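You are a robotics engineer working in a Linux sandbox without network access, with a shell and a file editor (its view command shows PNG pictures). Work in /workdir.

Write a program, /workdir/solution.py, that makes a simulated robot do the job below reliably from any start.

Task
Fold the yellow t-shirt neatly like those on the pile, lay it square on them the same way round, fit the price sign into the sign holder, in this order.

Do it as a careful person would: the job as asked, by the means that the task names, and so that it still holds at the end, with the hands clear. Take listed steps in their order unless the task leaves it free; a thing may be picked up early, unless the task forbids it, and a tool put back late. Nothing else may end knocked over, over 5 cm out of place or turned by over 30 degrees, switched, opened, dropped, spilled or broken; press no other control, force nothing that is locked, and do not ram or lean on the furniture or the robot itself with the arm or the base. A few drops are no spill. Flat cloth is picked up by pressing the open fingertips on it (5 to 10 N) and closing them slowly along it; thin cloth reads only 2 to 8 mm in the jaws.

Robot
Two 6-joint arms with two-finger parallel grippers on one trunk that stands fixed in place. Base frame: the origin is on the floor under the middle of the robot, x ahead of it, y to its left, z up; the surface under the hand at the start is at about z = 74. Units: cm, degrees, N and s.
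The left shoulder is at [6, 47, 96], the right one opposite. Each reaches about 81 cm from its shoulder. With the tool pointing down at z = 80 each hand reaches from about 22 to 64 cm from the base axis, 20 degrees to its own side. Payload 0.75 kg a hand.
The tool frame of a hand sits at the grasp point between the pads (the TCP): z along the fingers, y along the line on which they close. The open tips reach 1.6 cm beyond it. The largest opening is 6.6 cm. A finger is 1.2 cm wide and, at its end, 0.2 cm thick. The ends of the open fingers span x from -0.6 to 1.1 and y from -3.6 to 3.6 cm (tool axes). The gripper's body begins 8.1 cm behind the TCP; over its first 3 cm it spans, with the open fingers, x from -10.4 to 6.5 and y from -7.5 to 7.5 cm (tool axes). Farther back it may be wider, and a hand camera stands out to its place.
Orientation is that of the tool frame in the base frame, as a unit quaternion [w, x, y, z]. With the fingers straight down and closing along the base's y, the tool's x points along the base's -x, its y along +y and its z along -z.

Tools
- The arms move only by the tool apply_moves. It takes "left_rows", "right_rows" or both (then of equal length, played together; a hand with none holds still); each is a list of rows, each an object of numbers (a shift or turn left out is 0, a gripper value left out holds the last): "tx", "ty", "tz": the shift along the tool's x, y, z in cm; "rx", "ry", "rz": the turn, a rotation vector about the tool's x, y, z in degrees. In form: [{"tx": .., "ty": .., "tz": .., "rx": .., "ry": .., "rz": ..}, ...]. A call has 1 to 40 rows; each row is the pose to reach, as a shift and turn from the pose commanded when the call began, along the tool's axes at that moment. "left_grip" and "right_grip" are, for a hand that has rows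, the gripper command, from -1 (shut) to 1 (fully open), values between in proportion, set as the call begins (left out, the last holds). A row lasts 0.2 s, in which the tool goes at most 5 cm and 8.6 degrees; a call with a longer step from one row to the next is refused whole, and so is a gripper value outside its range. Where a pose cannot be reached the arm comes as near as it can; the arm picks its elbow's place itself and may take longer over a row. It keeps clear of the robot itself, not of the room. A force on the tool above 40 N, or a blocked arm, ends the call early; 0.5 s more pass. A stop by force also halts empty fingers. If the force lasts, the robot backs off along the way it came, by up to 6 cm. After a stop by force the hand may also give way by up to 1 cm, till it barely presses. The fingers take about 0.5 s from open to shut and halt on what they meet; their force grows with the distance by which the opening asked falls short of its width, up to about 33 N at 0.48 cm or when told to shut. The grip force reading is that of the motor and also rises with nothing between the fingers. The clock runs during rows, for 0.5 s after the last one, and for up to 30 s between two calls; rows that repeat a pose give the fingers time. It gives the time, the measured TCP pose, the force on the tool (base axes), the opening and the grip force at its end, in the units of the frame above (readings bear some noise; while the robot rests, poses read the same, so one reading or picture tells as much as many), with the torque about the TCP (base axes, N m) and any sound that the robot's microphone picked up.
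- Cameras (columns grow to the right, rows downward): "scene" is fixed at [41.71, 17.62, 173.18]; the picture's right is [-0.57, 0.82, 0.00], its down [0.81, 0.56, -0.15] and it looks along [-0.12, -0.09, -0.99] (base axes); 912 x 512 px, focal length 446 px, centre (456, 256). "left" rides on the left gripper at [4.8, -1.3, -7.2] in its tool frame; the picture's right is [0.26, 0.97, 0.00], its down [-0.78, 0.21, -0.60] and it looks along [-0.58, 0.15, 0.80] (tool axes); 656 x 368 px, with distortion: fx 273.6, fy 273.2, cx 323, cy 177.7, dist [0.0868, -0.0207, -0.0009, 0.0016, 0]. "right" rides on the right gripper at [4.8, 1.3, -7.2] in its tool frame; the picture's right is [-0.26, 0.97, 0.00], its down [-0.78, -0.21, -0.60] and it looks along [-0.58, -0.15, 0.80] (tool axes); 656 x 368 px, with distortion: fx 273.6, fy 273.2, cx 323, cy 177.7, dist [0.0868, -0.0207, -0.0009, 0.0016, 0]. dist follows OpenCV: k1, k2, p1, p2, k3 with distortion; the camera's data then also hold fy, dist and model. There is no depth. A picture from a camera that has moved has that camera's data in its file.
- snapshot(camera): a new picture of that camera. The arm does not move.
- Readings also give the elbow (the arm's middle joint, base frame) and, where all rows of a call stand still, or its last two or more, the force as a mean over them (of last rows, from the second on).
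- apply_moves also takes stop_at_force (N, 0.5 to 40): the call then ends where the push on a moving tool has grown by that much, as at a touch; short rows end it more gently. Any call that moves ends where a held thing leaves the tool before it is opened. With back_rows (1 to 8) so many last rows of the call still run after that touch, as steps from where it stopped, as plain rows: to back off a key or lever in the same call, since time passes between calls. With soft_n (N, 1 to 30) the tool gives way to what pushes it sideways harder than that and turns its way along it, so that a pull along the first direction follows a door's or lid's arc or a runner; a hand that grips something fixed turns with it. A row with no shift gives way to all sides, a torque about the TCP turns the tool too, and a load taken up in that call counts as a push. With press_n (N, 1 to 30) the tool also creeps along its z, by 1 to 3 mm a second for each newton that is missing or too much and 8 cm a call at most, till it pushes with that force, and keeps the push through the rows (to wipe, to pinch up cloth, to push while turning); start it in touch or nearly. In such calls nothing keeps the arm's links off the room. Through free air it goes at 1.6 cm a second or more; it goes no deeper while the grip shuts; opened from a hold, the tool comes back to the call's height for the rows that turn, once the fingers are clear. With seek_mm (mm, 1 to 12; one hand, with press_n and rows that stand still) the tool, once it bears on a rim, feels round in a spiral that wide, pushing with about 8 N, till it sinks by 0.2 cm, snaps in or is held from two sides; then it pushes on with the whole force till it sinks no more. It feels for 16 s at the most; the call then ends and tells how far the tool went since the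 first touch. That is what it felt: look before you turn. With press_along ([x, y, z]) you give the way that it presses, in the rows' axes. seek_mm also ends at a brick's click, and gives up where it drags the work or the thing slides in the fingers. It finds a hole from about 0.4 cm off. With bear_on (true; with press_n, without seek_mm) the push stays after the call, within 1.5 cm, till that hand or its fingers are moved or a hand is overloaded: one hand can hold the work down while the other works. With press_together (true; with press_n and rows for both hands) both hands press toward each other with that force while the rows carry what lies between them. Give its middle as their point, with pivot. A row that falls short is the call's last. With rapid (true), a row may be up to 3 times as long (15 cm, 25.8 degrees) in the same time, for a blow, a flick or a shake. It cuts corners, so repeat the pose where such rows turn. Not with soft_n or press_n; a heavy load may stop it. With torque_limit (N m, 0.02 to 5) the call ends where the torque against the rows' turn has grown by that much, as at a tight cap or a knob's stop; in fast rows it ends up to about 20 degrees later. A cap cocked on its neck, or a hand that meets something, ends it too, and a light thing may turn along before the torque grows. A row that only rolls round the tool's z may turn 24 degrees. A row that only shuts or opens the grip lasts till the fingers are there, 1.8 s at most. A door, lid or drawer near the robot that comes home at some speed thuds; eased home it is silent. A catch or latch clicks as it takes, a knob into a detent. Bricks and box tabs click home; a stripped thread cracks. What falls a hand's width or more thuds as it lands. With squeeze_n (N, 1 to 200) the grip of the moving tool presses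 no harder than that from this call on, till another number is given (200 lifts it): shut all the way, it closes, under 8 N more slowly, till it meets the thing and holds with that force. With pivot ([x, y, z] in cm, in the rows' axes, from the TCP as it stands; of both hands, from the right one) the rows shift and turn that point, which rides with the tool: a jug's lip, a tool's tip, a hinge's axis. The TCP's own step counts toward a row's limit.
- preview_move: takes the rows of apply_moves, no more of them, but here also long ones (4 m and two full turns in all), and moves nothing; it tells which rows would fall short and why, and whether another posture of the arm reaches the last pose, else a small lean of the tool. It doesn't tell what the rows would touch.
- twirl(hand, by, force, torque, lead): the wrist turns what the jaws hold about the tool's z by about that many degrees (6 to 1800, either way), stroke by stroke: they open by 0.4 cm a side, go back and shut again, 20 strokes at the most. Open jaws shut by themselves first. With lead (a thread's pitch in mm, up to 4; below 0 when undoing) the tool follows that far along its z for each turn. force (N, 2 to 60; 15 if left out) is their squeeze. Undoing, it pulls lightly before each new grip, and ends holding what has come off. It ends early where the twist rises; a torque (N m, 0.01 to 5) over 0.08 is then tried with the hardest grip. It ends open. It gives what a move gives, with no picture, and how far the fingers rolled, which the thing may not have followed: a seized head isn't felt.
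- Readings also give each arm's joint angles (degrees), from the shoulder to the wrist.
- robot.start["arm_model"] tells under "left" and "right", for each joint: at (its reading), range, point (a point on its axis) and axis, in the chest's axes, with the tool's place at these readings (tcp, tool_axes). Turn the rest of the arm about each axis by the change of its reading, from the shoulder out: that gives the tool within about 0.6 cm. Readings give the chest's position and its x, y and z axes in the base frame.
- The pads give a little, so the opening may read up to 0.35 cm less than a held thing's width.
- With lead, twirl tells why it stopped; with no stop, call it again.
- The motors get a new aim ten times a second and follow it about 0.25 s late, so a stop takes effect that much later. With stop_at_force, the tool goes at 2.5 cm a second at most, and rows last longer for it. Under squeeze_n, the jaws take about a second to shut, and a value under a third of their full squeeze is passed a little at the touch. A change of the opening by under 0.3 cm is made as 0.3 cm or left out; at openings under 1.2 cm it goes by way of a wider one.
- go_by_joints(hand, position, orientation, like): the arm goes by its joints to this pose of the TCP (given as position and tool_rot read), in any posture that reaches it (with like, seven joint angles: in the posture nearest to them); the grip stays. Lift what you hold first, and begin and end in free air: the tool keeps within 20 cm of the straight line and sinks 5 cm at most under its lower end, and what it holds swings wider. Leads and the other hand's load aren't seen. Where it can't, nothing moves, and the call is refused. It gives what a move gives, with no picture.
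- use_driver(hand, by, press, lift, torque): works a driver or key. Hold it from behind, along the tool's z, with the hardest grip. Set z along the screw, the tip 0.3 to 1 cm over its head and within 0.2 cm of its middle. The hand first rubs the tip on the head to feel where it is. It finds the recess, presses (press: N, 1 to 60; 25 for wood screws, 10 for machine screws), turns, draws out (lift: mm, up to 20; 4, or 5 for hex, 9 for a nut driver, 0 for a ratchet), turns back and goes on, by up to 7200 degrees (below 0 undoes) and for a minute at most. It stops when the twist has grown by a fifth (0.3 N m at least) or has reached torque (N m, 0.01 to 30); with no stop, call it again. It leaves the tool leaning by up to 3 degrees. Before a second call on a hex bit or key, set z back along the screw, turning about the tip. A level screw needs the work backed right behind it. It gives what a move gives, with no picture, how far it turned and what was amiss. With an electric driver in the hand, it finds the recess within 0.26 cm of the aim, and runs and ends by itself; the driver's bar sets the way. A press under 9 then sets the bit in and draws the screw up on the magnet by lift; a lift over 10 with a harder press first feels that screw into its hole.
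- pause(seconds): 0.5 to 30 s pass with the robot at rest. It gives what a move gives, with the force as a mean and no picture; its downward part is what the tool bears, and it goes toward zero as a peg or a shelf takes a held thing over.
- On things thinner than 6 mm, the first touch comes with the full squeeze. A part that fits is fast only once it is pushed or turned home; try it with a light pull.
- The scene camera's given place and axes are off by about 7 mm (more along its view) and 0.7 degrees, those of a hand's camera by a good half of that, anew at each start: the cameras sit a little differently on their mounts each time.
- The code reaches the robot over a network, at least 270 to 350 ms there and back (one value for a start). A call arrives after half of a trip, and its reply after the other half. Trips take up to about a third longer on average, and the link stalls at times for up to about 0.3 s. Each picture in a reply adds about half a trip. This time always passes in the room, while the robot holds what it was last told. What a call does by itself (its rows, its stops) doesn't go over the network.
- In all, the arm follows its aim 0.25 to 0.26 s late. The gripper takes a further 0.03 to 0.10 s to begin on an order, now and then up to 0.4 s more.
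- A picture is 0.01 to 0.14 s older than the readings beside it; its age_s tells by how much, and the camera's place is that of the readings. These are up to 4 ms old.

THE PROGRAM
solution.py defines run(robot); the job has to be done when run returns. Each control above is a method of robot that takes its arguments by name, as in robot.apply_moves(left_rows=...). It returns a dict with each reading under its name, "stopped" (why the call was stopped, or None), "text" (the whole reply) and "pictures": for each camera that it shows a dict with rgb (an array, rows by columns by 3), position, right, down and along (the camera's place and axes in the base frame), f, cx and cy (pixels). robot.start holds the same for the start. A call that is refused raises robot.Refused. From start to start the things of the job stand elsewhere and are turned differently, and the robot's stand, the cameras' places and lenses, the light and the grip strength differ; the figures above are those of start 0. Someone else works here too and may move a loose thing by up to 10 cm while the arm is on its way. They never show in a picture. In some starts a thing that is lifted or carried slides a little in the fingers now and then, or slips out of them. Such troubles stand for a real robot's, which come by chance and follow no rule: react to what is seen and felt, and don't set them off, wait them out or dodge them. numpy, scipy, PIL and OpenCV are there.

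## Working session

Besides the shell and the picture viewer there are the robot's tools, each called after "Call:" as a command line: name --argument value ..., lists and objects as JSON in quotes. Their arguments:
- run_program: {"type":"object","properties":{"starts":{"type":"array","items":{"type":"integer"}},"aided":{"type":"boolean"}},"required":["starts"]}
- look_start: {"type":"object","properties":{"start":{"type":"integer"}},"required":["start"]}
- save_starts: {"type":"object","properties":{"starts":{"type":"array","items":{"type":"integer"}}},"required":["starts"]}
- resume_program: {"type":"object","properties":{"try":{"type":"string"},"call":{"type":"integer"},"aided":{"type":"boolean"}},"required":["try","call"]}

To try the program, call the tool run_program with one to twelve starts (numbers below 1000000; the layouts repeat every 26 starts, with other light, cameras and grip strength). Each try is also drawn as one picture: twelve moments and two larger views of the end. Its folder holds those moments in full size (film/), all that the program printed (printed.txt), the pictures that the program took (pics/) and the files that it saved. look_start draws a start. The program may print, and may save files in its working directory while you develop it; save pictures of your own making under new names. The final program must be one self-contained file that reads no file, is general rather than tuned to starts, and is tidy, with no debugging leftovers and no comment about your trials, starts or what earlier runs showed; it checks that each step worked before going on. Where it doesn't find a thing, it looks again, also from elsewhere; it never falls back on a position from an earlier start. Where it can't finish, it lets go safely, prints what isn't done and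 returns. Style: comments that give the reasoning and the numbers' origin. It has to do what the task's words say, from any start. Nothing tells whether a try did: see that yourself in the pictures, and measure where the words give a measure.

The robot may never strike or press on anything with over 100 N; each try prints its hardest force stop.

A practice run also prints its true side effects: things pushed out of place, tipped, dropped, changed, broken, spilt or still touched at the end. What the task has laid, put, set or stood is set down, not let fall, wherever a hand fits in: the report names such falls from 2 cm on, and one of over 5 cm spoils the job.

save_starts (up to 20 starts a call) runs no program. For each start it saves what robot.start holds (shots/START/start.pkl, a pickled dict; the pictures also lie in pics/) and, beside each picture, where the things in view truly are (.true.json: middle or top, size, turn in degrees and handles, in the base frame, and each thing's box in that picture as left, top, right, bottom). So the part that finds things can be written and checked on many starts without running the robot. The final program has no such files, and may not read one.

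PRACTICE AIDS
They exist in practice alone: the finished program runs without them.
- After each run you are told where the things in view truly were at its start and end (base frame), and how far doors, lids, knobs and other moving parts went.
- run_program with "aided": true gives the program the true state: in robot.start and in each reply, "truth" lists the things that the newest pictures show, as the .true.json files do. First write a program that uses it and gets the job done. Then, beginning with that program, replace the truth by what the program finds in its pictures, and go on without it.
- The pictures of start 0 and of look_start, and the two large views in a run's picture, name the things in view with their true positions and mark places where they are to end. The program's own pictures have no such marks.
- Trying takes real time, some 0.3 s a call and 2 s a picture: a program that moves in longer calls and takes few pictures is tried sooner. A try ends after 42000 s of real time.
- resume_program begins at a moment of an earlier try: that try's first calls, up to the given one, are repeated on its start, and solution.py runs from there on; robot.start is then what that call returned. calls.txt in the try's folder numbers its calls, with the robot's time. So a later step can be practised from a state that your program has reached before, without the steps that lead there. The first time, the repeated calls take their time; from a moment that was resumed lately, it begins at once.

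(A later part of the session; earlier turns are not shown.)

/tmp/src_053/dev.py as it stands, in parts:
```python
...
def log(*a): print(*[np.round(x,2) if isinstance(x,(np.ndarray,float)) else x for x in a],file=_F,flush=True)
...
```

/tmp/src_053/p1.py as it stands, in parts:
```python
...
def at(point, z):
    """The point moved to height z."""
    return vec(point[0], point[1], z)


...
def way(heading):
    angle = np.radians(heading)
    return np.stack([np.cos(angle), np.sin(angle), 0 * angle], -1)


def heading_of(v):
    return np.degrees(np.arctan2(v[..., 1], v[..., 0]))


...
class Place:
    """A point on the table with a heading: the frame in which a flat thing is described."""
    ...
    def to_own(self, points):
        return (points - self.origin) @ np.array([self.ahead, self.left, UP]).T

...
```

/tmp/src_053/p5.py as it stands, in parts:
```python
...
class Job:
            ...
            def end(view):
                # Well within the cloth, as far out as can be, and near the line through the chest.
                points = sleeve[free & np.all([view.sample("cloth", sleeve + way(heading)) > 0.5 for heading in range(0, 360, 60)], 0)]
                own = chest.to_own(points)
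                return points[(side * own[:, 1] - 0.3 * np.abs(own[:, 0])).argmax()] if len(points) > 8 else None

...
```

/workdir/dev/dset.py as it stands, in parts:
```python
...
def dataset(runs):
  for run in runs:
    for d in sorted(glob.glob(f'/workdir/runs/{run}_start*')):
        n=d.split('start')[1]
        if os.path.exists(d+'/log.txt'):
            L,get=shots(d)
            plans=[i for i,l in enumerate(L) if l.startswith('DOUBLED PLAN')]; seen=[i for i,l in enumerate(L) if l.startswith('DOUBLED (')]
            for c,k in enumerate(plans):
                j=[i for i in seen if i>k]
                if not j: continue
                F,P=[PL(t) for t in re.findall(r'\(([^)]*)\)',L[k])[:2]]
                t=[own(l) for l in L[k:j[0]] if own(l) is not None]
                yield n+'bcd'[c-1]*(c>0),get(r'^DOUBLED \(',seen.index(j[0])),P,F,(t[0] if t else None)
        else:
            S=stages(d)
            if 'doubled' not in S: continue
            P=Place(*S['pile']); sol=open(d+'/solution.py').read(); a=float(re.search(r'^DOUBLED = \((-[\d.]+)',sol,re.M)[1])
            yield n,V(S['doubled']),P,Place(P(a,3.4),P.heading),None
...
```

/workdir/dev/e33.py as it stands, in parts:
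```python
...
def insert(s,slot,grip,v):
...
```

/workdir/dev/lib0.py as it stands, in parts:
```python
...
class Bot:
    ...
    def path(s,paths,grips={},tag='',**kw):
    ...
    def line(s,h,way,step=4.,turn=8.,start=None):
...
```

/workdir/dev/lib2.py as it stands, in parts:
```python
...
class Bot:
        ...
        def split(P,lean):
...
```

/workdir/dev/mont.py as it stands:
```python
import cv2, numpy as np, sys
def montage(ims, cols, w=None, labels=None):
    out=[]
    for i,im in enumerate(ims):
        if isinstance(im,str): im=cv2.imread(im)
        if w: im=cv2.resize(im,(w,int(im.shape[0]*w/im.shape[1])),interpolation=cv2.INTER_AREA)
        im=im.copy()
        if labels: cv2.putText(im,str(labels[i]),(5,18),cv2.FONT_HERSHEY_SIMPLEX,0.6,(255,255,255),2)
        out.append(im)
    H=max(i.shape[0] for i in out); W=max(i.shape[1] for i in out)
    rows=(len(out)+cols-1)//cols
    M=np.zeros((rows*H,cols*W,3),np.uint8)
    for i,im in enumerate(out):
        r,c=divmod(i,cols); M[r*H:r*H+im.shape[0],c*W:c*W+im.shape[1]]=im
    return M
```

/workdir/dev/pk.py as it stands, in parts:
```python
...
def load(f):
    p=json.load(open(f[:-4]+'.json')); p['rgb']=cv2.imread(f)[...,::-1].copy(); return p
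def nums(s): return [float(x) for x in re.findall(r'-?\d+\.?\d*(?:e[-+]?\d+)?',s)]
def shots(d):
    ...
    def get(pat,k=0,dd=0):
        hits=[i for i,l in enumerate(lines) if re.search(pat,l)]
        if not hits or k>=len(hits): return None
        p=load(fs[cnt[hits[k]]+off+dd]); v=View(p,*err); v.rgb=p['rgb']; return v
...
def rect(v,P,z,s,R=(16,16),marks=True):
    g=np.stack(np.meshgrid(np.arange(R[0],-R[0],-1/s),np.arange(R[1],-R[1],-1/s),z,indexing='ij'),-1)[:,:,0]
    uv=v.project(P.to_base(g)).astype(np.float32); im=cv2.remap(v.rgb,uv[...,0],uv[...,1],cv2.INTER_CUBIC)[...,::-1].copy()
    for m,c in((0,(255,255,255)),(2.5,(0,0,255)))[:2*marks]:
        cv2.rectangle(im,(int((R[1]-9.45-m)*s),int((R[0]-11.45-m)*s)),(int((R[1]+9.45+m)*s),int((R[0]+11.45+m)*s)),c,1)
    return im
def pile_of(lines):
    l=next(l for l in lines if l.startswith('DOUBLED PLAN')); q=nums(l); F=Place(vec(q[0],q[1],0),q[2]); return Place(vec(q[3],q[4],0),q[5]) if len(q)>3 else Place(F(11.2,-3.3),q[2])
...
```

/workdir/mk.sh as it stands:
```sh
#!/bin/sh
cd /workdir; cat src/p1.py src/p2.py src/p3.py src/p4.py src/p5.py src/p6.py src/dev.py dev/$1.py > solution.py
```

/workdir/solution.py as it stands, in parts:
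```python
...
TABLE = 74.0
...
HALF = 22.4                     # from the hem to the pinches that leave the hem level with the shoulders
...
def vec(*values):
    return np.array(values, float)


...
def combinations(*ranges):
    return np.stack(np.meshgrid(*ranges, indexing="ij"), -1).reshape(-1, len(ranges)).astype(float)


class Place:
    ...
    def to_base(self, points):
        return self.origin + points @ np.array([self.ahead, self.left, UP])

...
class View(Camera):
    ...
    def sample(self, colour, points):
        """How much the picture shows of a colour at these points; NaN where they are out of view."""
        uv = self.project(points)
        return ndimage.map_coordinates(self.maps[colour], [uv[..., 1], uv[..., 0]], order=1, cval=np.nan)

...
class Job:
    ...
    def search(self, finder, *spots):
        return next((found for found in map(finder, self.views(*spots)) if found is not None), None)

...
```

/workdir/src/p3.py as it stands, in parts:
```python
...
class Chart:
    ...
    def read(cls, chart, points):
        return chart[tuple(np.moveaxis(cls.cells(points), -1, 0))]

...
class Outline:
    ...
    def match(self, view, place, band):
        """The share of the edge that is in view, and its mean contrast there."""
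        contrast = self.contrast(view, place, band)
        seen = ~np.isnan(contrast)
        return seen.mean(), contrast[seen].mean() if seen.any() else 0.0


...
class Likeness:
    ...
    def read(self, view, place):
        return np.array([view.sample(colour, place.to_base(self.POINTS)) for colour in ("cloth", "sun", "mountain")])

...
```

```bash
cd /workdir && cat > /tmp/h3.py <<'EOF'
import sys,pickle; sys.path.insert(0,'/workdir/dev')
from pk import *
A=pickle.load(open('/tmp/heaps.pkl','rb'))
def ends(cloth,sl,sr):
    hull = cloth[cv2.convexHull(cloth[:, :2].astype(np.float32), returnPoints=False).ravel()]
    gaps = np.linalg.norm(hull[:, None] - hull, axis=-1)
    right, left = sorted(hull[list(np.unravel_index(gaps.argmax(), gaps.shape))], key=lambda end: end[1])
    h=heading_of(left-right)
    return hull[(hull @ way(h+180+sr)).argmax()], hull[(hull @ way(h+sl)).argmax()],h,hull
for mv in (True,False):
  D=[d for d in A if d['moved']==mv]; print(mv,len(D))
  for s in (-25,0,4,6,8,10,12,15,18):
    E=[ends(d['cloth'],s,s)[:2] for d in D]; E0=[ends(d['cloth'],0,0)[:2] for d in D]
    e=np.array([[np.linalg.norm((a-b)[:2]) for a,b in zip(q,d['own'][2:4])] for q,d in zip(E,D)]); ch=np.linalg.norm(np.array(E)-np.array(E0),axis=-1)
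    print(s,'right',e[:,0].mean().round(2),np.sort(e[:,0])[-5:].round(1),'chg',np.sort(ch[:,0])[-6:].round(1),'left',e[:,1].mean().round(2),np.sort(e[:,1])[-4:].round(1),'chg',np.sort(ch[:,1])[-5:].round(1))
EOF
python3 /tmp/h3.py; cat src/p6.py | sed -n 150,230p; grep -n "" src/p1.py | sed -n 1,75p
```

```text
True 70
-25 right 1.63 [ 3.9  7.2  7.3  7.5 11. ] chg [1.  1.2 2.  4.9 7.7 7.9] left 2.59 [ 3.4  4.   4.2 10.6] chg [1.9 3.5 3.8 4.4 4.8]
0 right 1.46 [ 1.9  2.   2.2  7.3 11. ] chg [0. 0. 0. 0. 0. 0.] left 2.63 [3.7 3.7 4.3 6.5] chg [0. 0. 0. 0. 0.]
4 right 1.54 [ 1.9  2.   2.2  7.3 11. ] chg [0.8 1.  1.  1.  1.2 1.5] left 2.61 [3.7 3.7 4.3 4.3] chg [0.5 0.8 0.8 1.  2.4]
6 right 1.59 [ 2.   2.   2.2  7.3 11. ] chg [1.  1.  1.  1.2 1.5 2.2] left 2.6 [3.6 3.7 3.7 4.3] chg [0.8 0.8 1.  1.  4.2]
8 right 1.55 [ 2.   2.   2.1  2.2 11. ] chg [1.  1.2 1.2 1.5 2.2 5.3] left 2.6 [3.6 3.7 3.7 4.3] chg [1.  1.  1.  1.2 4.2]
10 right 1.6 [ 2.   2.1  2.2  2.3 11. ] chg [1.2 1.2 1.5 1.8 2.2 5.3] left 2.6 [3.6 3.7 3.7 4.3] chg [1.  1.  1.2 1.2 4.2]
12 right 1.71 [ 2.2  2.3  2.4  2.7 11. ] chg [1.8 1.8 1.8 2.2 2.8 5.3] left 2.62 [3.6 3.7 3.7 4.3] chg [1.  1.2 1.2 1.2 4.2]
15 right 1.67 [2.7 2.7 2.8 2.9 2.9] chg [2.2 2.8 2.9 3.  5.3 8.8] left 2.6 [3.6 3.7 3.7 4.3] chg [1.  1.2 1.2 1.2 7.5]
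18 right 1.82 [2.9 2.9 3.  3.6 3.8] chg [3.  3.  3.1 3.6 5.3 9.3] left 2.61 [3.6 3.7 3.7 4.3] chg [1.  1.2 1.2 1.2 7.5]
False 60
-25 right 1.41 [1.9 2.  2.1 2.1 2.2] chg [0.8 1.1 1.1 1.1 1.4 2. ] left 2.88 [3.7 7.9 8.  8.1] chg [1.2 1.2 8.6 8.8 9.1]
0 right 1.53 [2.2 2.2 2.4 2.4 2.5] chg [0. 0. 0. 0. 0. 0.] left 2.63 [3.4 3.5 3.6 3.7] chg [0. 0. 0. 0. 0.]
4 right 1.53 [2.2 2.2 2.4 2.4 2.5] chg [0. 0. 0. 0. 0. 0.] left 2.63 [3.4 3.5 3.6 3.7] chg [0.  0.  0.  0.  0.6]
6 right 1.57 [2.4 2.4 2.5 2.7 2.9] chg [0.6 0.7 0.9 1.1 1.4 1.7] left 2.64 [3.4 3.5 3.6 3.7] chg [0.  0.  0.6 0.7 0.7]
8 right 1.58 [2.4 2.4 2.5 2.7 2.9] chg [0.7 0.9 1.1 1.4 1.7 1.8] left 2.64 [3.4 3.5 3.6 3.7] chg [0.6 0.7 0.7 1.1 1.1]
10 right 1.71 [2.5 2.7 2.9 2.9 2.9] chg [1.8 1.8 1.8 1.8 2.1 2.1] left 2.64 [3.4 3.5 3.5 3.7] chg [1.1 1.1 1.1 1.1 1.1]
12 right 1.93 [2.9 3.4 3.6 3.8 4.8] chg [1.8 2.1 2.1 2.2 2.8 2.8] left 2.64 [3.4 3.5 3.5 3.7] chg [1.1 1.1 1.1 1.1 1.1]
15 right 2.52 [4.2 4.4 7.8 7.8 8.7] chg [3.  3.2 3.9 6.3 6.6 6.9] left 2.65 [3.4 3.5 3.5 3.7] chg [1.1 1.1 1.1 1.1 1.1]
18 right 2.91 [5.5 5.9 7.8 7.8 8.7] chg [4.1 4.9 5.3 6.3 6.6 6.9] left 2.66 [3.5 3.5 3.5 3.7] chg [1.1 1.1 1.1 1.1 1.1]
        arms.go("right", self.sign_pose(slot, HOLDER_TOP + 4, grip), step=3)
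        if not self.holds_sign():
            return False
        arms.creep("right", self.sign_pose(slot, HOLDER_TOP, grip), (2.5, 1.4, 0.6, 0.1, -0.3))
        arms.play({"right": [arms.aimed["right"]] * 10}, **arms.pressing("right", 3))
        if depth() < 1 and self.holds_sign():
            arms.play({"right": [arms.aimed["right"]] * 8}, seek_mm=5, **arms.pressing("right", 4))
        # The soft arm may be bent against the slot's side, and would spring back on letting go.
        arms.play({"right": [arms.aimed["right"]] * 8}, soft_n=1)
        return self.holds_sign() and depth() > 0.65

    def sign_is_home(self, slot):
        """Look at the sign in its holder, and right it between the jaws if it leans."""
        for _ in range(3):
            view = self.close_view(slot)
            slot, top = fit_closely(view, slot, HOLDER_LOOK)[0] or slot, fit_closely(view, slot, SEATED_SIGN_LOOK)[0]
            log('SEATED', top and slot.to_own(top.origin))  #DEV
            # Upright, its top is within 0.45 cm of the slot's middle. It is 0.6 cm or more off if
            # the sign has a corner caught on the rim, or leans sideways in the slot's play.
            if top and np.all(np.abs(slot.to_own(top.origin)[:2]) < (0.55, 0.5)):
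                return True
            if self.straddle(slot, SLOT_FLOOR):
                self.arms.set_jaws({"right": SIGN_THICK + 0.2})
            self.leave_sign()
        return False

    def fit_sign(self):
        room = self.room
        self.find_sign_again()
        # After a miss the aim is varied by what the look at the holder may be off.
        for count, offset in enumerate([(0, 0), (0, 0), (-0.3, 0.2), (0.3, -0.2), (-0.3, -0.2), (0.3, 0.2)]):
            slot = fit_closely(self.close_view(room.holder), room.holder, HOLDER_LOOK)[0] or room.holder
            grip = self.pick_sign()
            if self.insert_sign(Place(slot(*offset), slot.heading), grip):
                self.leave_sign()
                room.sign = slot
                if self.sign_is_home(slot):
                    return
                if count > 2:
                    raise Trouble("the sign looks askew in its holder")
                grip = self.take_sign(slot, SLOT_FLOOR)
            else:
                self.rise()
            if grip and self.holds_sign():
                self.stand_sign_aside(grip)
            else:
                self.find_sign_again()
        raise Trouble("the sign does not go into the slot")

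    # ------------------------------------------------------------ the whole

    def attempt(self, what, step):
        """Carry out a step and clear the hands. If it fails, say what is not done, and why."""
        try:
            step()
        except (Trouble, self.robot.Refused) as trouble:
            print(f"Not done: {what}; {trouble}.")
            log('TROUBLE', trouble)  #DEV
            return False
        finally:
            self.let_go()
        return True


def run(robot):
    job = Job(robot)
    if job.attempt("any part of the job", job.survey):
        # The pile goes back to its place, and the sign into its holder, even if the fold fails.
        done = [job.attempt("folding the t-shirt onto the pile", job.fold_shirt),
                job.attempt("pushing the pile back", job.push_pile),
                job.attempt("fitting the price sign", job.fit_sign),
                # The sign may have stood in the way of a push.
                job.attempt("leaving the pile in its place", job.return_pile)]
        if all(done):
            print("Done: the t-shirt lies folded on the pile, and the price sign is in its holder.")
1:"""Fold the yellow t-shirt, lay it on the pile, then fit the price sign into its holder.
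2:
3:Units are cm, degrees and N, in the base frame. A "heading" is an angle about the vertical,
4:0 being straight ahead.
5:"""
6:import copy
7:from typing import NamedTuple
8:
9:import cv2
10:import numpy as np
11:from scipy import ndimage
12:from scipy.optimize import least_squares, minimize
13:from scipy.spatial.transform import Rotation as Rot
14:
15:TABLE = 74.0
16:HANDS = ("left", "right")
17:SHOULDER = {"left": np.array([6.0, 47.0, 96.0]), "right": np.array([6.0, -47.0, 96.0])}
18:UP = np.array([0.0, 0.0, 1.0])
19:TIP = 1.6                       # the fingertips' reach beyond the TCP
20:FINGERS_END = np.array([0.25, 0.0, TIP + 0.1])   # in the tool's frame, as the scene camera sees it
21:HELD = 0.08                     # cloth in the jaws reads 0.12 cm or more, empty jaws 0.05 at most
22:
23:# Sizes of the things, as measured on them.
24:PILE_LONG, PILE_WIDE, PILE_TOP = 22.9, 18.9, 78.2
25:PRINT_TOP = 77.3                # the print lies in a hollow of the pile's top
26:STACK_TOP = 81.5                # with the folded shirt on it
27:SIGN_WIDE, SIGN_THICK, SIGN_HIGH = 5.0, 1.2, 5.0
28:HOLDER_LONG, HOLDER_WIDE, HOLDER_TOP = 8.0, 4.15, 76.0
29:SLOT_FLOOR = 74.6
30:MAY_STAY = (3.6, 22.0)          # a pile moved and turned by less is safely within 5 cm and 30 degrees
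31:
32:# The shirt is doubled across first, on the pile. Both long folds then come from one move: it hangs
33:# from its right crease and is laid on the pile again with a turn of direction at the left crease.
34:HALF = 22.4                     # from the hem to the pinches that leave the hem level with the shoulders
35:NECK = 21.8                     # from the cross fold to the neck then
36:SEAM = 14.1                     # from the middle to the pinches at the side seams, 1.8 cm inside them
37:SLEEVE = 22.3                   # from the middle to the pinches at the sleeves' ends
38:SPREAD_FROM = (-1.0, -2.5)      # the hands' line, about the hem: it lands that much ahead and to the left
39:CREASE = 8.1                    # from the middle to the long folds, which bulge by 1 cm more
40:NEAR_PINCH, FAR_PINCH = 2.6, 19.9   # from the cross fold to the left and the right hand's pinch
41:TRAIL = 25.3                    # the doubled shirt is laid over this way, so that it trails flat
42:DOUBLED = (-10.8, CREASE - 4.7)  # its fold's middle on the pile: both pinches have the pile under them
43:LAID = 8.7                      # from the pile's middle to these pinches, when the shirt is level with its ends
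44:
45:
46:class Trouble(Exception):
47:    """A step did not work; the message says what was seen or felt."""
48:
49:
50:class Slip(Trouble):
51:    """The shirt has left the fingers."""
52:
53:
54:# ---------------------------------------------------------------- geometry
55:
56:def vec(*values):
57:    return np.array(values, float)
58:
59:
60:def at(point, z):
61:    """The point moved to height z."""
62:    return vec(point[0], point[1], z)
63:
64:
65:def unit(v):
66:    return v / np.linalg.norm(v)
67:
68:
69:def way(heading):
70:    angle = np.radians(heading)
71:    return np.stack([np.cos(angle), np.sin(angle), 0 * angle], -1)
72:
73:
74:def heading_of(v):
75:    return np.degrees(np.arctan2(v[..., 1], v[..., 0]))
```

```bash
cd /workdir && cat > dev/rr.py <<'EOF'
"""rr.py runs: true rectangle of the laid packet in the frame of the true pile top"""
import sys,pickle,ast; sys.path.insert(0,'/workdir/dev')
from pk import *
R=[]
for r in sys.argv[1:]:
  for d in sorted(glob.glob(f'/workdir/runs/{r}_start*')):
    lines=open(d+'/log.txt').read().split('\n')
    try: P=pile_of(lines); i=next(i for i,l in enumerate(lines) if l.startswith('STATE laid'))
    except StopIteration: continue
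    t=ast.literal_eval(lines[i][11:]); S=pickle.load(open(d+'/snaps.pkl','rb')); n=int([l for l in lines[:i] if l.startswith('  snap')][-1].split()[1])
    ps=[(s['n'],s['truth']['folded yellow t-shirt']) for s in S if s['n']<=n and 'folded yellow t-shirt' in s['truth']][-1]
    top=max(ps[1],key=lambda q:q['centre'][2]); T=Place(at(np.array(top['centre']),0),top['yaw']+90)
    c=T.to_own(np.array(t['corners']))[:,:2]; c=c[np.argsort(np.arctan2(c[:,1],c[:,0]))]
    e=c[1]-c[0]; w=np.linalg.norm(c[2]-c[1]); row=[*c.mean(0),np.degrees(np.arctan2(e[1],e[0])),np.linalg.norm(e),w,*T.to_own(np.array(t['neck']))[:2],*T.to_own(P.origin)[:2],P.heading-T.heading,t['top_z']]
    print(d[-12:],n-ps[0],np.round(row,1).tolist(),c.round(1).tolist(),top.get('size')); R.append(row)
print('mid x y, turn, len, wid, neck x y, pile est x y h, top'); print(np.median(R,0).round(1)); print(np.std(R,0).round(1))
EOF
python3 dev/rr.py 053; python3 dev/rr.py 046 | tail -2
```

```text
053_start210 23 [-1.2, 0.4, -2.1, 18.5, 18.0, 8.0, 0.2, -0.7, 0.1, -0.8, 81.5] [[-10.2, -8.2], [8.3, -8.9], [9.5, 9.1], [-12.2, 9.5]] [18.9, 22.9, 2.1]
053_start212 23 [-0.3, 1.0, -3.3, 20.7, 16.1, 9.6, 0.3, 0.3, 0.7, 1.0, 82.3] [[-10.8, -6.1], [9.8, -7.3], [11.0, 8.7], [-11.1, 8.7]] [18.9, 22.9, 2.1]
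053_start231 30 [-2.0, 0.6, 4.7, 19.1, 18.8, 8.2, 1.0, -0.1, 0.2, -1.7, 82.1] [[-9.5, -9.5], [9.5, -8.0], [6.3, 10.6], [-14.5, 9.1]] [18.9, 22.9, 2.1]
053_start233 23 [-1.2, 1.0, -2.3, 19.8, 19.9, 9.4, 0.2, 0.1, 0.5, -2.3, 81.4] [[-10.2, -8.1], [9.6, -8.9], [7.7, 10.9], [-11.9, 10.0]] [18.9, 22.9, 2.1]
053_start235 23 [-0.9, 1.1, -0.3, 21.0, 18.2, 8.1, 0.5, -0.5, 0.6, -1.7, 81.3] [[-10.7, -7.6], [10.2, -7.7], [9.3, 10.5], [-12.4, 9.3]] [18.9, 22.9, 2.1]
053_start242 23 [-1.1, 1.4, -0.2, 19.5, 16.0, 8.6, 1.4, -0.3, 0.1, -1.2, 81.8] [[-9.9, -6.6], [9.7, -6.7], [8.9, 9.3], [-13.0, 9.6]] [18.9, 22.9, 2.1]
053_start244 23 [-0.7, 0.6, -4.2, 21.0, 17.4, 9.0, 0.8, -0.0, 0.3, 0.2, 81.8] [[-11.0, -6.5], [10.0, -8.1], [9.9, 9.3], [-11.6, 7.6]] [18.9, 22.9, 2.1]
053_start246 23 [-0.8, 0.8, -0.3, 20.4, 15.5, 8.6, -0.1, -0.2, 0.4, 0.1, 82.7] [[-10.8, -7.1], [9.6, -7.2], [9.7, 8.3], [-11.5, 9.2]] [18.9, 22.9, 2.1]
053_start302 23 [-1.3, -0.1, -2.8, 19.6, 17.2, 9.1, -1.4, -0.6, 0.0, 0.7, 82.0] [[-11.0, -7.6], [8.6, -8.6], [9.1, 8.6], [-11.9, 7.1]] [18.9, 22.9, 2.1]
053_start304 23 [-1.0, 1.3, 1.3, 22.0, 17.7, 8.2, -0.4, -0.2, 0.1, -1.3, 81.3] [[-10.9, -7.8], [11.1, -7.3], [8.5, 10.2], [-12.6, 10.2]] [18.9, 22.9, 2.1]
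053_start305 23 [-0.2, 0.3, -1.7, 18.7, 15.5, 9.9, -0.3, -0.6, 0.1, -0.8, 82.8] [[-9.4, -6.9], [9.3, -7.4], [9.4, 8.1], [-10.1, 7.5]] [18.9, 22.9, 2.1]
mid x y, turn, len, wid, neck x y, pile est x y h, top
[-1.   0.8 -1.7 19.8 17.4  8.6  0.2 -0.2  0.2 -0.8 81.8]
[0.5 0.4 2.4 1.  1.4 0.6 0.7 0.3 0.2 1.  0.5]
[-0.4  0.4 -2.  19.4 17.8  9.2  0.1 -0.2  0.2 -1.4 82.2]
[1.1 0.7 4.1 1.  1.5 1.3 1.3 0.5 0.5 2.4 0.4]
```

```bash
cd /workdir && cat dev/e31.py 2>/dev/null || cat src/e31.py 2>/dev/null || cat mk.sh; for n in 210 212 231 233 235 242 244 246 302 304 305; do echo -n "$n "; grep -E "^(GRIP|HELD AT)" runs/053_start$n/log.txt | grep -B2 "HELD AT" | cut -c1-105 | tr '\n' ' '; echo; done; python3 dev/pk.py 053 "305 246 212 242 233 235" "^STATE laid" 18 3
```

```text
Job.inspect=lambda s:None
Job.peek=lambda s:None
def main(robot): _run(robot)
210 GRIP right [(0.38, 22.2)] GRIP left [(0.38, 22.1)] HELD AT [ 3.12 -8.24 79.42] [19.94 -8.06 78.97] [-8.26 -2.87 79.42] [ 8.55 -2.12 78.97] {'right': np.floa 
212 GRIP right [(0.39, 9.3), (0.32, 29.2)] GRIP left [(0.3, 28.9)] HELD AT [ 2.8  -8.26 79.2 ] [20.06 -7.55 78.9 ] [-8.   -2.93 79.2 ] [ 9.26 -2.31 78.9 ] {'right': np.floa 
231 GRIP right [(0.49, 7.5), (0.34, 32.8)] GRIP left [(0.34, 33.3)] HELD AT [ 3.46 -8.   79.23] [20.34 -7.77 79.08] [-8.29 -3.95 79.23] [ 8.6  -3.82 79.08] {'right': np.floa 
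233 GRIP right [(0.34, 33.0)] GRIP left [(0.38, 10.1), (0.3, 32.9)] HELD AT [ 3.13 -8.24 79.14] [19.9  -8.11 79.06] [-8.66 -3.19 79.14] [ 8.11 -2.78 79.06] {'right': np.floa 
235 GRIP right [(0.38, 33.0)] GRIP left [(0.44, 8.4), (0.31, 33.4)] HELD AT [ 3.28 -8.32 78.95] [19.58 -7.72 78.99] [-8.79 -4.63 78.95] [ 7.51 -4.24 78.99] {'right': np.floa 
242 GRIP right [(0.37, 8.1), (0.29, 33.4)] GRIP left [(0.46, 6.3), (0.31, 32.4)] HELD AT [ 2.73 -8.34 79.22] [19.7  -8.39 79.2 ] [-8.14 -3.59 79.22] [ 8.83 -3.52 79.2 ] {'right': np.floa 
244 GRIP right [(0.48, 6.4), (0.41, 19.7)] GRIP left [(0.49, 3.7), (0.29, 20.1)] HELD AT [ 3.   -8.84 79.16] [20.06 -8.41 79.33] [-8.11 -4.2  79.16] [ 8.95 -3.67 79.33] {'right': np.floa 
246 GRIP right [(0.42, 8.0), (0.3, 33.0)] GRIP left [(0.45, 6.8), (0.34, 33.1)] HELD AT [ 3.03 -8.22 79.18] [20.03 -7.9  78.98] [-8.2  -3.49 79.18] [ 8.78 -2.66 78.98] {'right': np.floa 
302 GRIP right [(0.42, 8.3), (0.33, 28.2)] GRIP left [(0.42, 28.0)] HELD AT [ 2.81 -8.34 79.16] [20.16 -8.31 79.1 ] [-8.25 -2.95 79.16] [ 9.08 -2.23 79.1 ] {'right': np.floa 
304 GRIP right [(0.38, 32.8)] GRIP left [(0.36, 33.2)] HELD AT [ 4.21 -8.1  79.24] [19.94 -8.11 79.01] [-8.49 -4.59 79.24] [ 7.22 -5.29 79.01] {'right': np.floa 
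305 GRIP right [(0.31, 32.6)] GRIP left [(0.41, 3.9), (0.26, 32.8)] HELD AT [ 3.09 -8.46 79.26] [20.32 -8.29 78.95] [-8.99 -4.83 79.26] [ 8.24 -5.22 78.95] {'right': np.floa 
```

View /workdir/view/a.jpg

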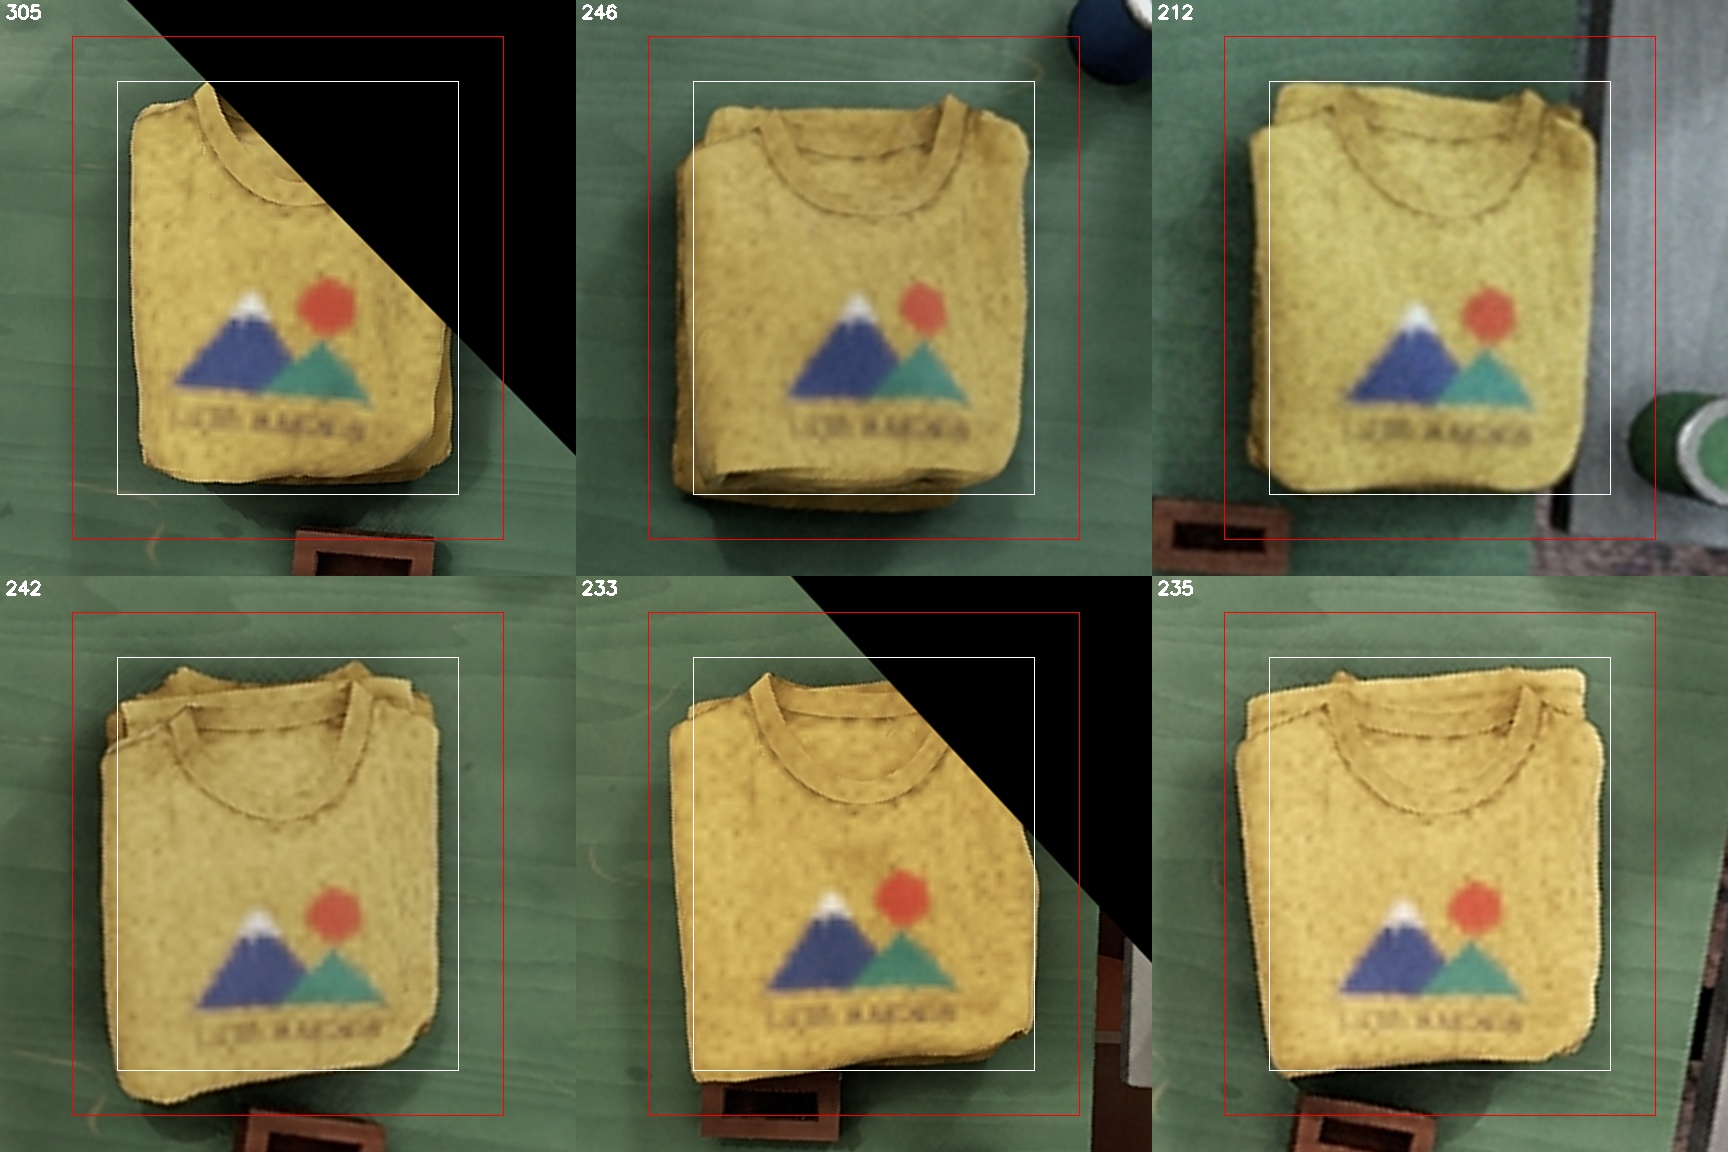

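```bash
cd /workdir && grep -h -o "^\[[0-9]* [a-z_]* .*passed its limit at [0-9]* N" runs/0{43,46,48,53}_start*/log.txt | cut -c1-230; python3 - <<'EOF'
import glob,re,numpy as np
Z=[]
for d in sorted(glob.glob('/workdir/runs/053_start*')):
    L=[l for l in open(d+'/log.txt') if re.match(r'\[\d+ push_pile',l)]
    for k in range(0,len(L)-4,5):
        f=lambda l:[float(x) for x in re.findall(r'-?\d+\.?\d*',l[l.index('] ')+3:])[:9]]
        a,b=f(L[k+2]),f(L[k+3]); print(d[-3:],L[k][L[k].index('] ')+2],a[:3],a[5],'->',b[:3],b[5],b[6:])
EOF
for d in runs/049_start*; do grep -l -i "limit" $d/calls.txt; done; grep -n -i "stop" runs/049_start*/calls.txt | grep -v "stop_at_force" | cut -c1-200 | head
```

```text
[165 push_pile t=307.7 w=2777] l [51.4 -2.4 76.3] e[ 1.2  5.  -1.3] F[ 2 -2  0] o0.0 g0.0 q[ 42  13  48 -26] ['stopped in row 5 (left hand): the force on the tool passed its limit at 40 N
[110 pinch t=205.0 w=2392] l [50.5 15.5 75.7] e[-0.7 -0.3  0.4] F[1 0 1] o3.28 g0.1 q[ 60   1  67 -50] ['stopped in row 1 (left hand): the force on the tool passed its limit at 50 N
[157 push_pile t=317.8 w=1581] r [61.  -4.  75.8] e[ 0.2  0.4 -1.5] F[0 0 2] o0.0 g0.3 q[44 -1 33 -2] ['stopped in row 14 (right hand): the force on the tool passed its limit at 40 N
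210 l [48.5, -0.6, 76.8] -0.4 -> [48.3, -7.6, 76.5] -1.0 [-5.0, 5.0, 2.0]
210 l [34.1, -13.2, 76.6] -0.5 -> [40.9, -12.6, 76.3] -1.2 [4.0, -2.0, 5.0]
212 r [54.2, -15.6, 76.0] -0.5 -> [52.8, -7.6, 75.3] -1.7 [5.0, 7.0, 2.0]
212 r [53.8, -8.7, 76.1] -0.5 -> [52.4, -0.6, 75.4] -1.8 [6.0, 8.0, 2.0]
212 l [39.1, 13.7, 76.9] -0.1 -> [46.9, 15.2, 75.9] -1.1 [7.0, -2.0, 2.0]
212 l [45.3, 8.2, 76.9] -0.1 -> [52.4, 7.6, 76.0] -1.1 [8.0, -6.0, 2.0]
231 l [43.4, -2.5, 75.9] -0.6 -> [49.6, -1.5, 75.6] -1.4 [-4.0, 5.0, 1.0]
233 r [56.9, -22.0, 76.6] -0.1 -> [55.8, -16.4, 75.6] -1.2 [7.0, 8.0, 3.0]
233 r [62.0, -18.2, 76.1] -0.5 -> [62.3, -11.4, 75.6] -1.5 [3.0, 1.0, 0.0]
233 l [42.9, 3.3, 76.3] -0.4 -> [47.8, 5.3, 75.6] -1.4 [9.0, -4.0, 3.0]
242 l [46.9, 3.3, 76.1] -0.4 -> [47.5, -4.4, 75.5] -1.4 [7.0, -11.0, 3.0]
246 l [41.5, -8.1, 76.1] -0.5 -> [48.1, -6.5, 75.7] -1.3 [-5.0, 6.0, 1.0]
249 r [54.2, -17.4, 76.4] -0.4 -> [54.1, -9.2, 75.7] -1.4 [5.0, 8.0, 2.0]
249 l [43.4, 5.9, 76.4] -0.3 -> [51.1, 5.2, 75.6] -1.4 [9.0, -6.0, 3.0]
249 r [58.8, -11.7, 76.3] -0.5 -> [61.0, -4.0, 75.8] -1.5 [0.0, 0.0, 2.0]
249 r [58.1, -5.8, 76.2] -0.6 -> [58.4, -0.7, 75.8] -1.6 [2.0, 3.0, 5.0]
304 r [58.1, -19.2, 76.5] -0.4 -> [56.1, -10.8, 75.8] -1.5 [6.0, 8.0, 3.0]
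304 r [57.2, -12.2, 76.5] -0.4 -> [56.5, -4.8, 75.8] -1.5 [8.0, 9.0, 3.0]
304 l [45.4, 10.8, 76.6] -0.1 -> [53.2, 10.5, 75.6] -1.1 [8.0, -3.0, 3.0]
305 l [53.1, 3.3, 76.8] -0.4 -> [53.0, -4.3, 76.2] -1.3 [2.0, -5.0, 5.0]
```

```bash
cd /workdir && python3 dev/xr.py 043 046 048 2>/dev/null | awk '{print}' | cut -c1-165 | grep -E "L [234]|diff +-[3-9]" ; sed -n 1,40p dev/xr.py; for n in 210 212 231 233 235 242 244 246 302 304 305; do echo -n "$n "; awk '/^FLAT \(/{f=1} /^DOUBLED PLAN/{f=0} f' runs/053_start$n/log.txt | grep "^GRIP left" | tr '\n' ' '; echo; done
```

```text
043 174 h -39 H22.2 tuck0.0 hem [-0.8 -0.5] L 3 [-0.3 -0.2  0.0] 0.29 R 1 [ 0.3  0.2  0.5] 0.20 pinch 22.2 23.0 -> hem [ 16.4  19.1] neck 20.5 diff  -4.1  -1.4 cal 8
043 175 h -34 H22.2 tuck-0.0 hem [ 1.3  1.7] L 3 [-0.7 -0.6 -0.3] 0.32 R 1 [-0.1  0.0 -0.1] 0.21 pinch 19.7 20.4 -> hem [ 14.3  20.2] neck 21.9 diff  -7.6  -1.6 cal 
046 210 h -55 H22.2 tuck-0.0 hem [ 1.0  1.4] L 1 [-0.1  0.1  0.4] 0.24 R 1 [ 0.1 -0.0 -0.2] 0.35 pinch 20.6 20.9 -> hem [ 18.1  21.5] neck 21.5 diff  -3.4  -0.0 cal 
046 212 h -52 H22.2 tuck0.0 hem [ 0.4  1.1] L 2 [ 0.1  0.2  0.4] 0.30 R 1 [ 0.0 -0.0 -0.1] 0.30 pinch 21.4 21.1 -> hem [ 19.2  21.1] neck 19.2 diff  -0.0   1.9 cal 7
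046 224 h -43 H22.2 tuck-0.0 hem [ 1.2  1.3] L 1 [-0.3 -0.1  0.1] 0.30 R 1 [-0.0  0.0 -0.3] 0.23 pinch 20.2 20.9 -> hem [ 18.3  20.2] neck 21.5 diff  -3.2  -1.3 cal 
046 231 h -45 H22.2 tuck0.0 hem [ 0.1  0.3] L 2 [-0.2 -0.2  0.2] 0.27 R 2 [ 0.1  0.1 -0.0] 0.30 pinch 21.4 22.1 -> hem [ 16.9  21.3] neck 19.9 diff  -3.0   1.3 cal 8
048 253 h -57 H22.2 tuck0.0 hem [ 1.3  1.2] L 1 [ 0.0  0.0  0.4] 0.32 R 1 [-0.0 -0.1 -0.3] 0.24 pinch 20.4 21.0 -> hem [ 18.4  20.6] neck 21.5 diff  -3.2  -1.0 cal 8
"""xr.py RUNS: what explains the hem's length after doubling (DEV logs)"""
import sys; sys.path.insert(0,'/workdir/dev')
from pk import *
exec(open('/workdir/src/p2.py').read())
np.set_printoptions(precision=1,suppress=True,linewidth=240,sign=' ',floatmode='fixed')
def P(t): t=t.replace('h','').split(); return Place(vec(*map(float,t[:2])),float(t[2]))
def own(l):
    m=re.match(r"  snap \d+ scene \('own', (\[\[.*?\]\]), (\[.*?\])",l)
    return np.array(eval(m[1])+[eval(m[2])]) if m else None
def hands(l):
    out={}
    for m in re.finditer(r"([lr]) \[([^\]]*)\] e\[([^\]]*)\] F\[([^\]]*)\] o([\d.]+) g([\d.]+) q\[([^\]]*)\]",l):
        out[m[1]]=(np.array(nums(m[2])),np.array(nums(m[3])),np.array(nums(m[4])),float(m[5]),np.array(nums(m[7])))
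    return out
rows=[]
for run in sys.argv[1:]:
  for d in sorted(glob.glob(f'runs/{run}_start*')):
    if not os.path.exists(d+'/log.txt') if 'os' in dir() else False: continue
    try: L=open(d+'/log.txt').read().split('\n')
    except FileNotFoundError: continue
    sol=open(d+'/solution.py').read(); H=float(re.search(r'^HALF = ([\d.]+)',sol,re.M)[1])
    m=re.search(r'"left": Grip\(line\((-?[\d.]+), SEAM',sol); offL=float(m[1]) if m else 0
    cal=nums(next(l for l in L if l.startswith('CAL')))
    for k in [i for i,l in enumerate(L) if l.startswith('DOUBLED PLAN')]:
        f=max(i for i in range(k) if L[i].startswith('FLAT (')); hem=P(re.findall(r'\(([^)]*)\)',L[f])[1]); q=nums(L[f].split(')')[2])
        tuck=25.5-q[3] if len(q)>3 else 0; tuck=tuck*(tuck>1.5)
        o=[own(l) for l in L[f:k] if own(l) is not None]
        nd=[i for i in range(k,len(L)) if L[i].startswith('DOUBLED (')]
        if not o or not nd: continue
        o=hem.to_own(o[-1]); F=P(re.findall(r'\(([^)]*)\)',L[k])[0]); t=[own(l) for l in L[k:nd[0]] if own(l) is not None]
        if not t: continue
        t=F.to_own(t[0])
        miss={'l':[],'r':[]}; ls=[l for l in L[f:k] if re.match(r'\[\d+ (pinch|shut_on|touch)',l)]
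        # last round for each hand
        res={}
        for h in 'lr':
            seq=[(l.split()[1],hands(l)[h]) for l in ls if h in hands(l)]
            ups=[i for i in range(len(seq)-1) if seq[i][1][0][2]-seq[i+1][1][0][2]>0.9 and seq[i][1][3]>3]
            if not ups: break
            tgt=seq[ups[0]][1][0]-seq[ups[0]][1][1]
210 GRIP left [(0.24, 22.2)] GRIP left [(0.56, 4.2), (0.35, 21.9)] 
212 GRIP left [(0.48, 6.2), (0.37, 29.5)] 
231 GRIP left [(0.23, 5.2), (0.19, 32.9)] GRIP left [(0.19, 33.2)] GRIP left [(0.46, 3.6), (0.27, 33.3)] 
233 GRIP left [(0.3, 32.9)] 
235 GRIP left [(0.47, 6.3), (0.32, 32.8)] 
242 GRIP left [(0.44, 9.7), (0.31, 32.8)] 
244 GRIP left [(0.41, 20.2)] 
246 GRIP left [(0.42, 6.5), (0.28, 33.3)] 
302 GRIP left [(0.45, 10.0), (0.33, 28.2)] 
304 GRIP left [(0.2, 33.5)] GRIP left [(0.39, 6.6), (0.3, 33.1)] 
305 GRIP left [(0.19, 32.9)] GRIP left [(0.48, 7.6), (0.31, 32.7)] 
```

```bash
cd /workdir && cat > dev/le.py <<'EOF'
import sys; sys.path.insert(0,'/workdir/dev')
from pk import *
np.set_printoptions(precision=1,suppress=True,linewidth=240,sign=' ',floatmode='fixed')
def P(t): t=t.replace('h','').split(); return Place(vec(*map(float,t[:2])),float(t[2]))
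M=[]
for run in sys.argv[1:]:
  for d in sorted(glob.glob(f'/workdir/runs/{run}_start*')):
    L,get=shots(d); H=float(re.search(r'^HALF = ([\d.]+)',open(d+'/solution.py').read(),re.M)[1])
    fl=[i for i,l in enumerate(L) if l.startswith('FLAT (')]
    for k in [i for i,l in enumerate(L) if l.startswith('DOUBLED PLAN')]:
        f=max(i for i in fl if i<k); hem=P(re.findall(r'\(([^)]*)\)',L[f])[1]); v=get(r'^FLAT \(',fl.index(f)); line=Place(hem(H),hem.heading)
        ys=np.arange(12,19,0.1); e=[[12+0.1*np.sum(v.sample('cloth',line.to_base(combinations([x],s*ys,[TABLE+.3])))>0.5) for x in (-12,-6,-1,0)] for s in (1,-1)]
        g=[nums(l)[-2] for l in L[f:k] if l.startswith('GRIP left')]; gr=[nums(l)[-2] for l in L[f:k] if l.startswith('GRIP right')]
        seq=[(line.to_own(np.array(nums(m[1])))[:2],float(m[2])) for l in L[f:k] if re.match(r'\[\d+ (pinch|shut_on)',l) for m in [re.search(r' l \[([^\]]*)\] e\[[^\]]*\] F\[[^\]]*\] o([\d.]+)',l)] if m]
        c=nums([l for l in L if l.startswith('CAL')][-1])
        print(d[-12:],'h%.0f'%line.heading,'edge L',np.array(e[0]),'R',np.array(e[1]),g,gr,'y',np.array([p[1] for p,o in seq[1:5]]),'cam',line.to_own(v.position)[:2],np.array(c[7:12]))
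        im=rect(v,Place(line(-4,13),line.heading),74.3,14,(10,8),False); cv2.line(im,(int((8-3.15)*14),int(5.9*14)),(int((8-3.15)*14),int(7.1*14)),(0,0,255),1)
        M.append((im,d[-3:]+' '+str(g[0])))
cv2.imwrite('/workdir/view/a.jpg',montage([a for a,_ in M],6,None,[b for _,b in M]))
EOF
python3 dev/le.py 053
```

```text
053_start210 h-23 edge L [ 14.0  16.7  17.1  17.2] R [ 15.5  15.6  15.4  15.5] [0.24] [0.28] y [ 14.3  14.3  14.4  14.4] cam [-28.3 -13.3] [-0.2  0.0 -0.2  0.7 -0.7]
053_start210 h-22 edge L [ 12.0  17.0  17.2  17.2] R [ 15.5  15.4  15.4  15.3] [0.35] [0.28] y [ 14.3  14.4  14.4  14.5] cam [-26.7 -13.9] [-0.2  0.0 -0.2  0.7 -0.7]
053_start212 h-48 edge L [ 16.5  17.0  17.5  17.7] R [ 16.2  15.7  15.6  16.1] [0.37] [0.28] y [ 14.3  14.4  14.5  14.5] cam [-8.1  6.4] [-0.2  0.2 -0.5  1.1  0.1]
053_start231 h-44 edge L [ 15.7  15.8  16.1  16.2] R [ 16.7  16.4  16.2  16.2] [0.19, 0.19, 0.27] [0.3] y [ 14.2  14.1  14.1  14.1] cam [ 14.9 -11.2] [-0.5  0.7 -0.9  0.3  2.3]
053_start233 h-48 edge L [ 16.4  16.7  16.9  17.0] R [ 15.7  15.5  15.3  15.3] [0.3] [0.23] y [ 14.2  14.3  14.3  14.3] cam [ 16.4 -17.7] [-1.0  0.4 -0.7  2.1  2.1]
053_start235 h-61 edge L [ 16.1  16.0  16.0  16.0] R [ 15.7  15.7  15.7  15.7] [0.32] [0.3] y [ 14.0  14.0  14.0  14.0] cam [-7.0 -6.1] [-0.5  1.1 -1.9 -0.6  4.7]
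053_start242 h-37 edge L [ 16.8  16.7  16.7  16.8] R [ 15.5  15.4  15.5  15.5] [0.31] [0.31] y [ 14.5  14.6  14.6  14.6] cam [-3.7  6.5] [ 0.6  0.7 -1.0 -2.7  2.3]
053_start244 h-60 edge L [ 16.5  16.7  16.9  17.0] R [ 15.7  15.6  15.5  15.5] [0.41] [0.28] y [ 13.8  13.9  14.0  14.0] cam [11.1 -6.4] [-0.7 -0.3  0.5  2.4 -0.6]
053_start246 h-24 edge L [ 16.7  16.9  17.1  17.2] R [ 15.6  15.6  15.4  15.4] [0.28] [0.25] y [ 14.5  14.5  14.5  14.5] cam [-31.1  -5.2] [-1.1  0.0  0.0  2.8  0.6]
053_start302 h-38 edge L [ 16.7  16.9  17.1  17.1] R [ 15.7  15.5  15.3  15.1] [0.33] [0.0, 0.0, 0.24] y [ 14.3  14.3  14.5  14.5] cam [-28.4 -44.4] [ 0.0 -0.3  0.5  0.5 -0.9]
053_start304 h-60 edge L [ 15.6  15.8  15.9  15.9] R [ 16.7  16.5  16.3  16.3] [0.2, 0.3] [0.24] y [ 13.6  13.6  13.6  13.7] cam [ 27.6 -23.1] [ 0.3  0.4 -0.6 -0.8  1.2]
053_start305 h-55 edge L [ 15.7  15.8  15.9  15.9] R [ 16.8  17.0  16.9  16.9] [0.19, 0.31] [0.32] y [ 13.5  13.5  13.6  13.5] cam [ 26.0 -17.0] [-0.1 -0.3  0.7  0.8 -1.3]
```

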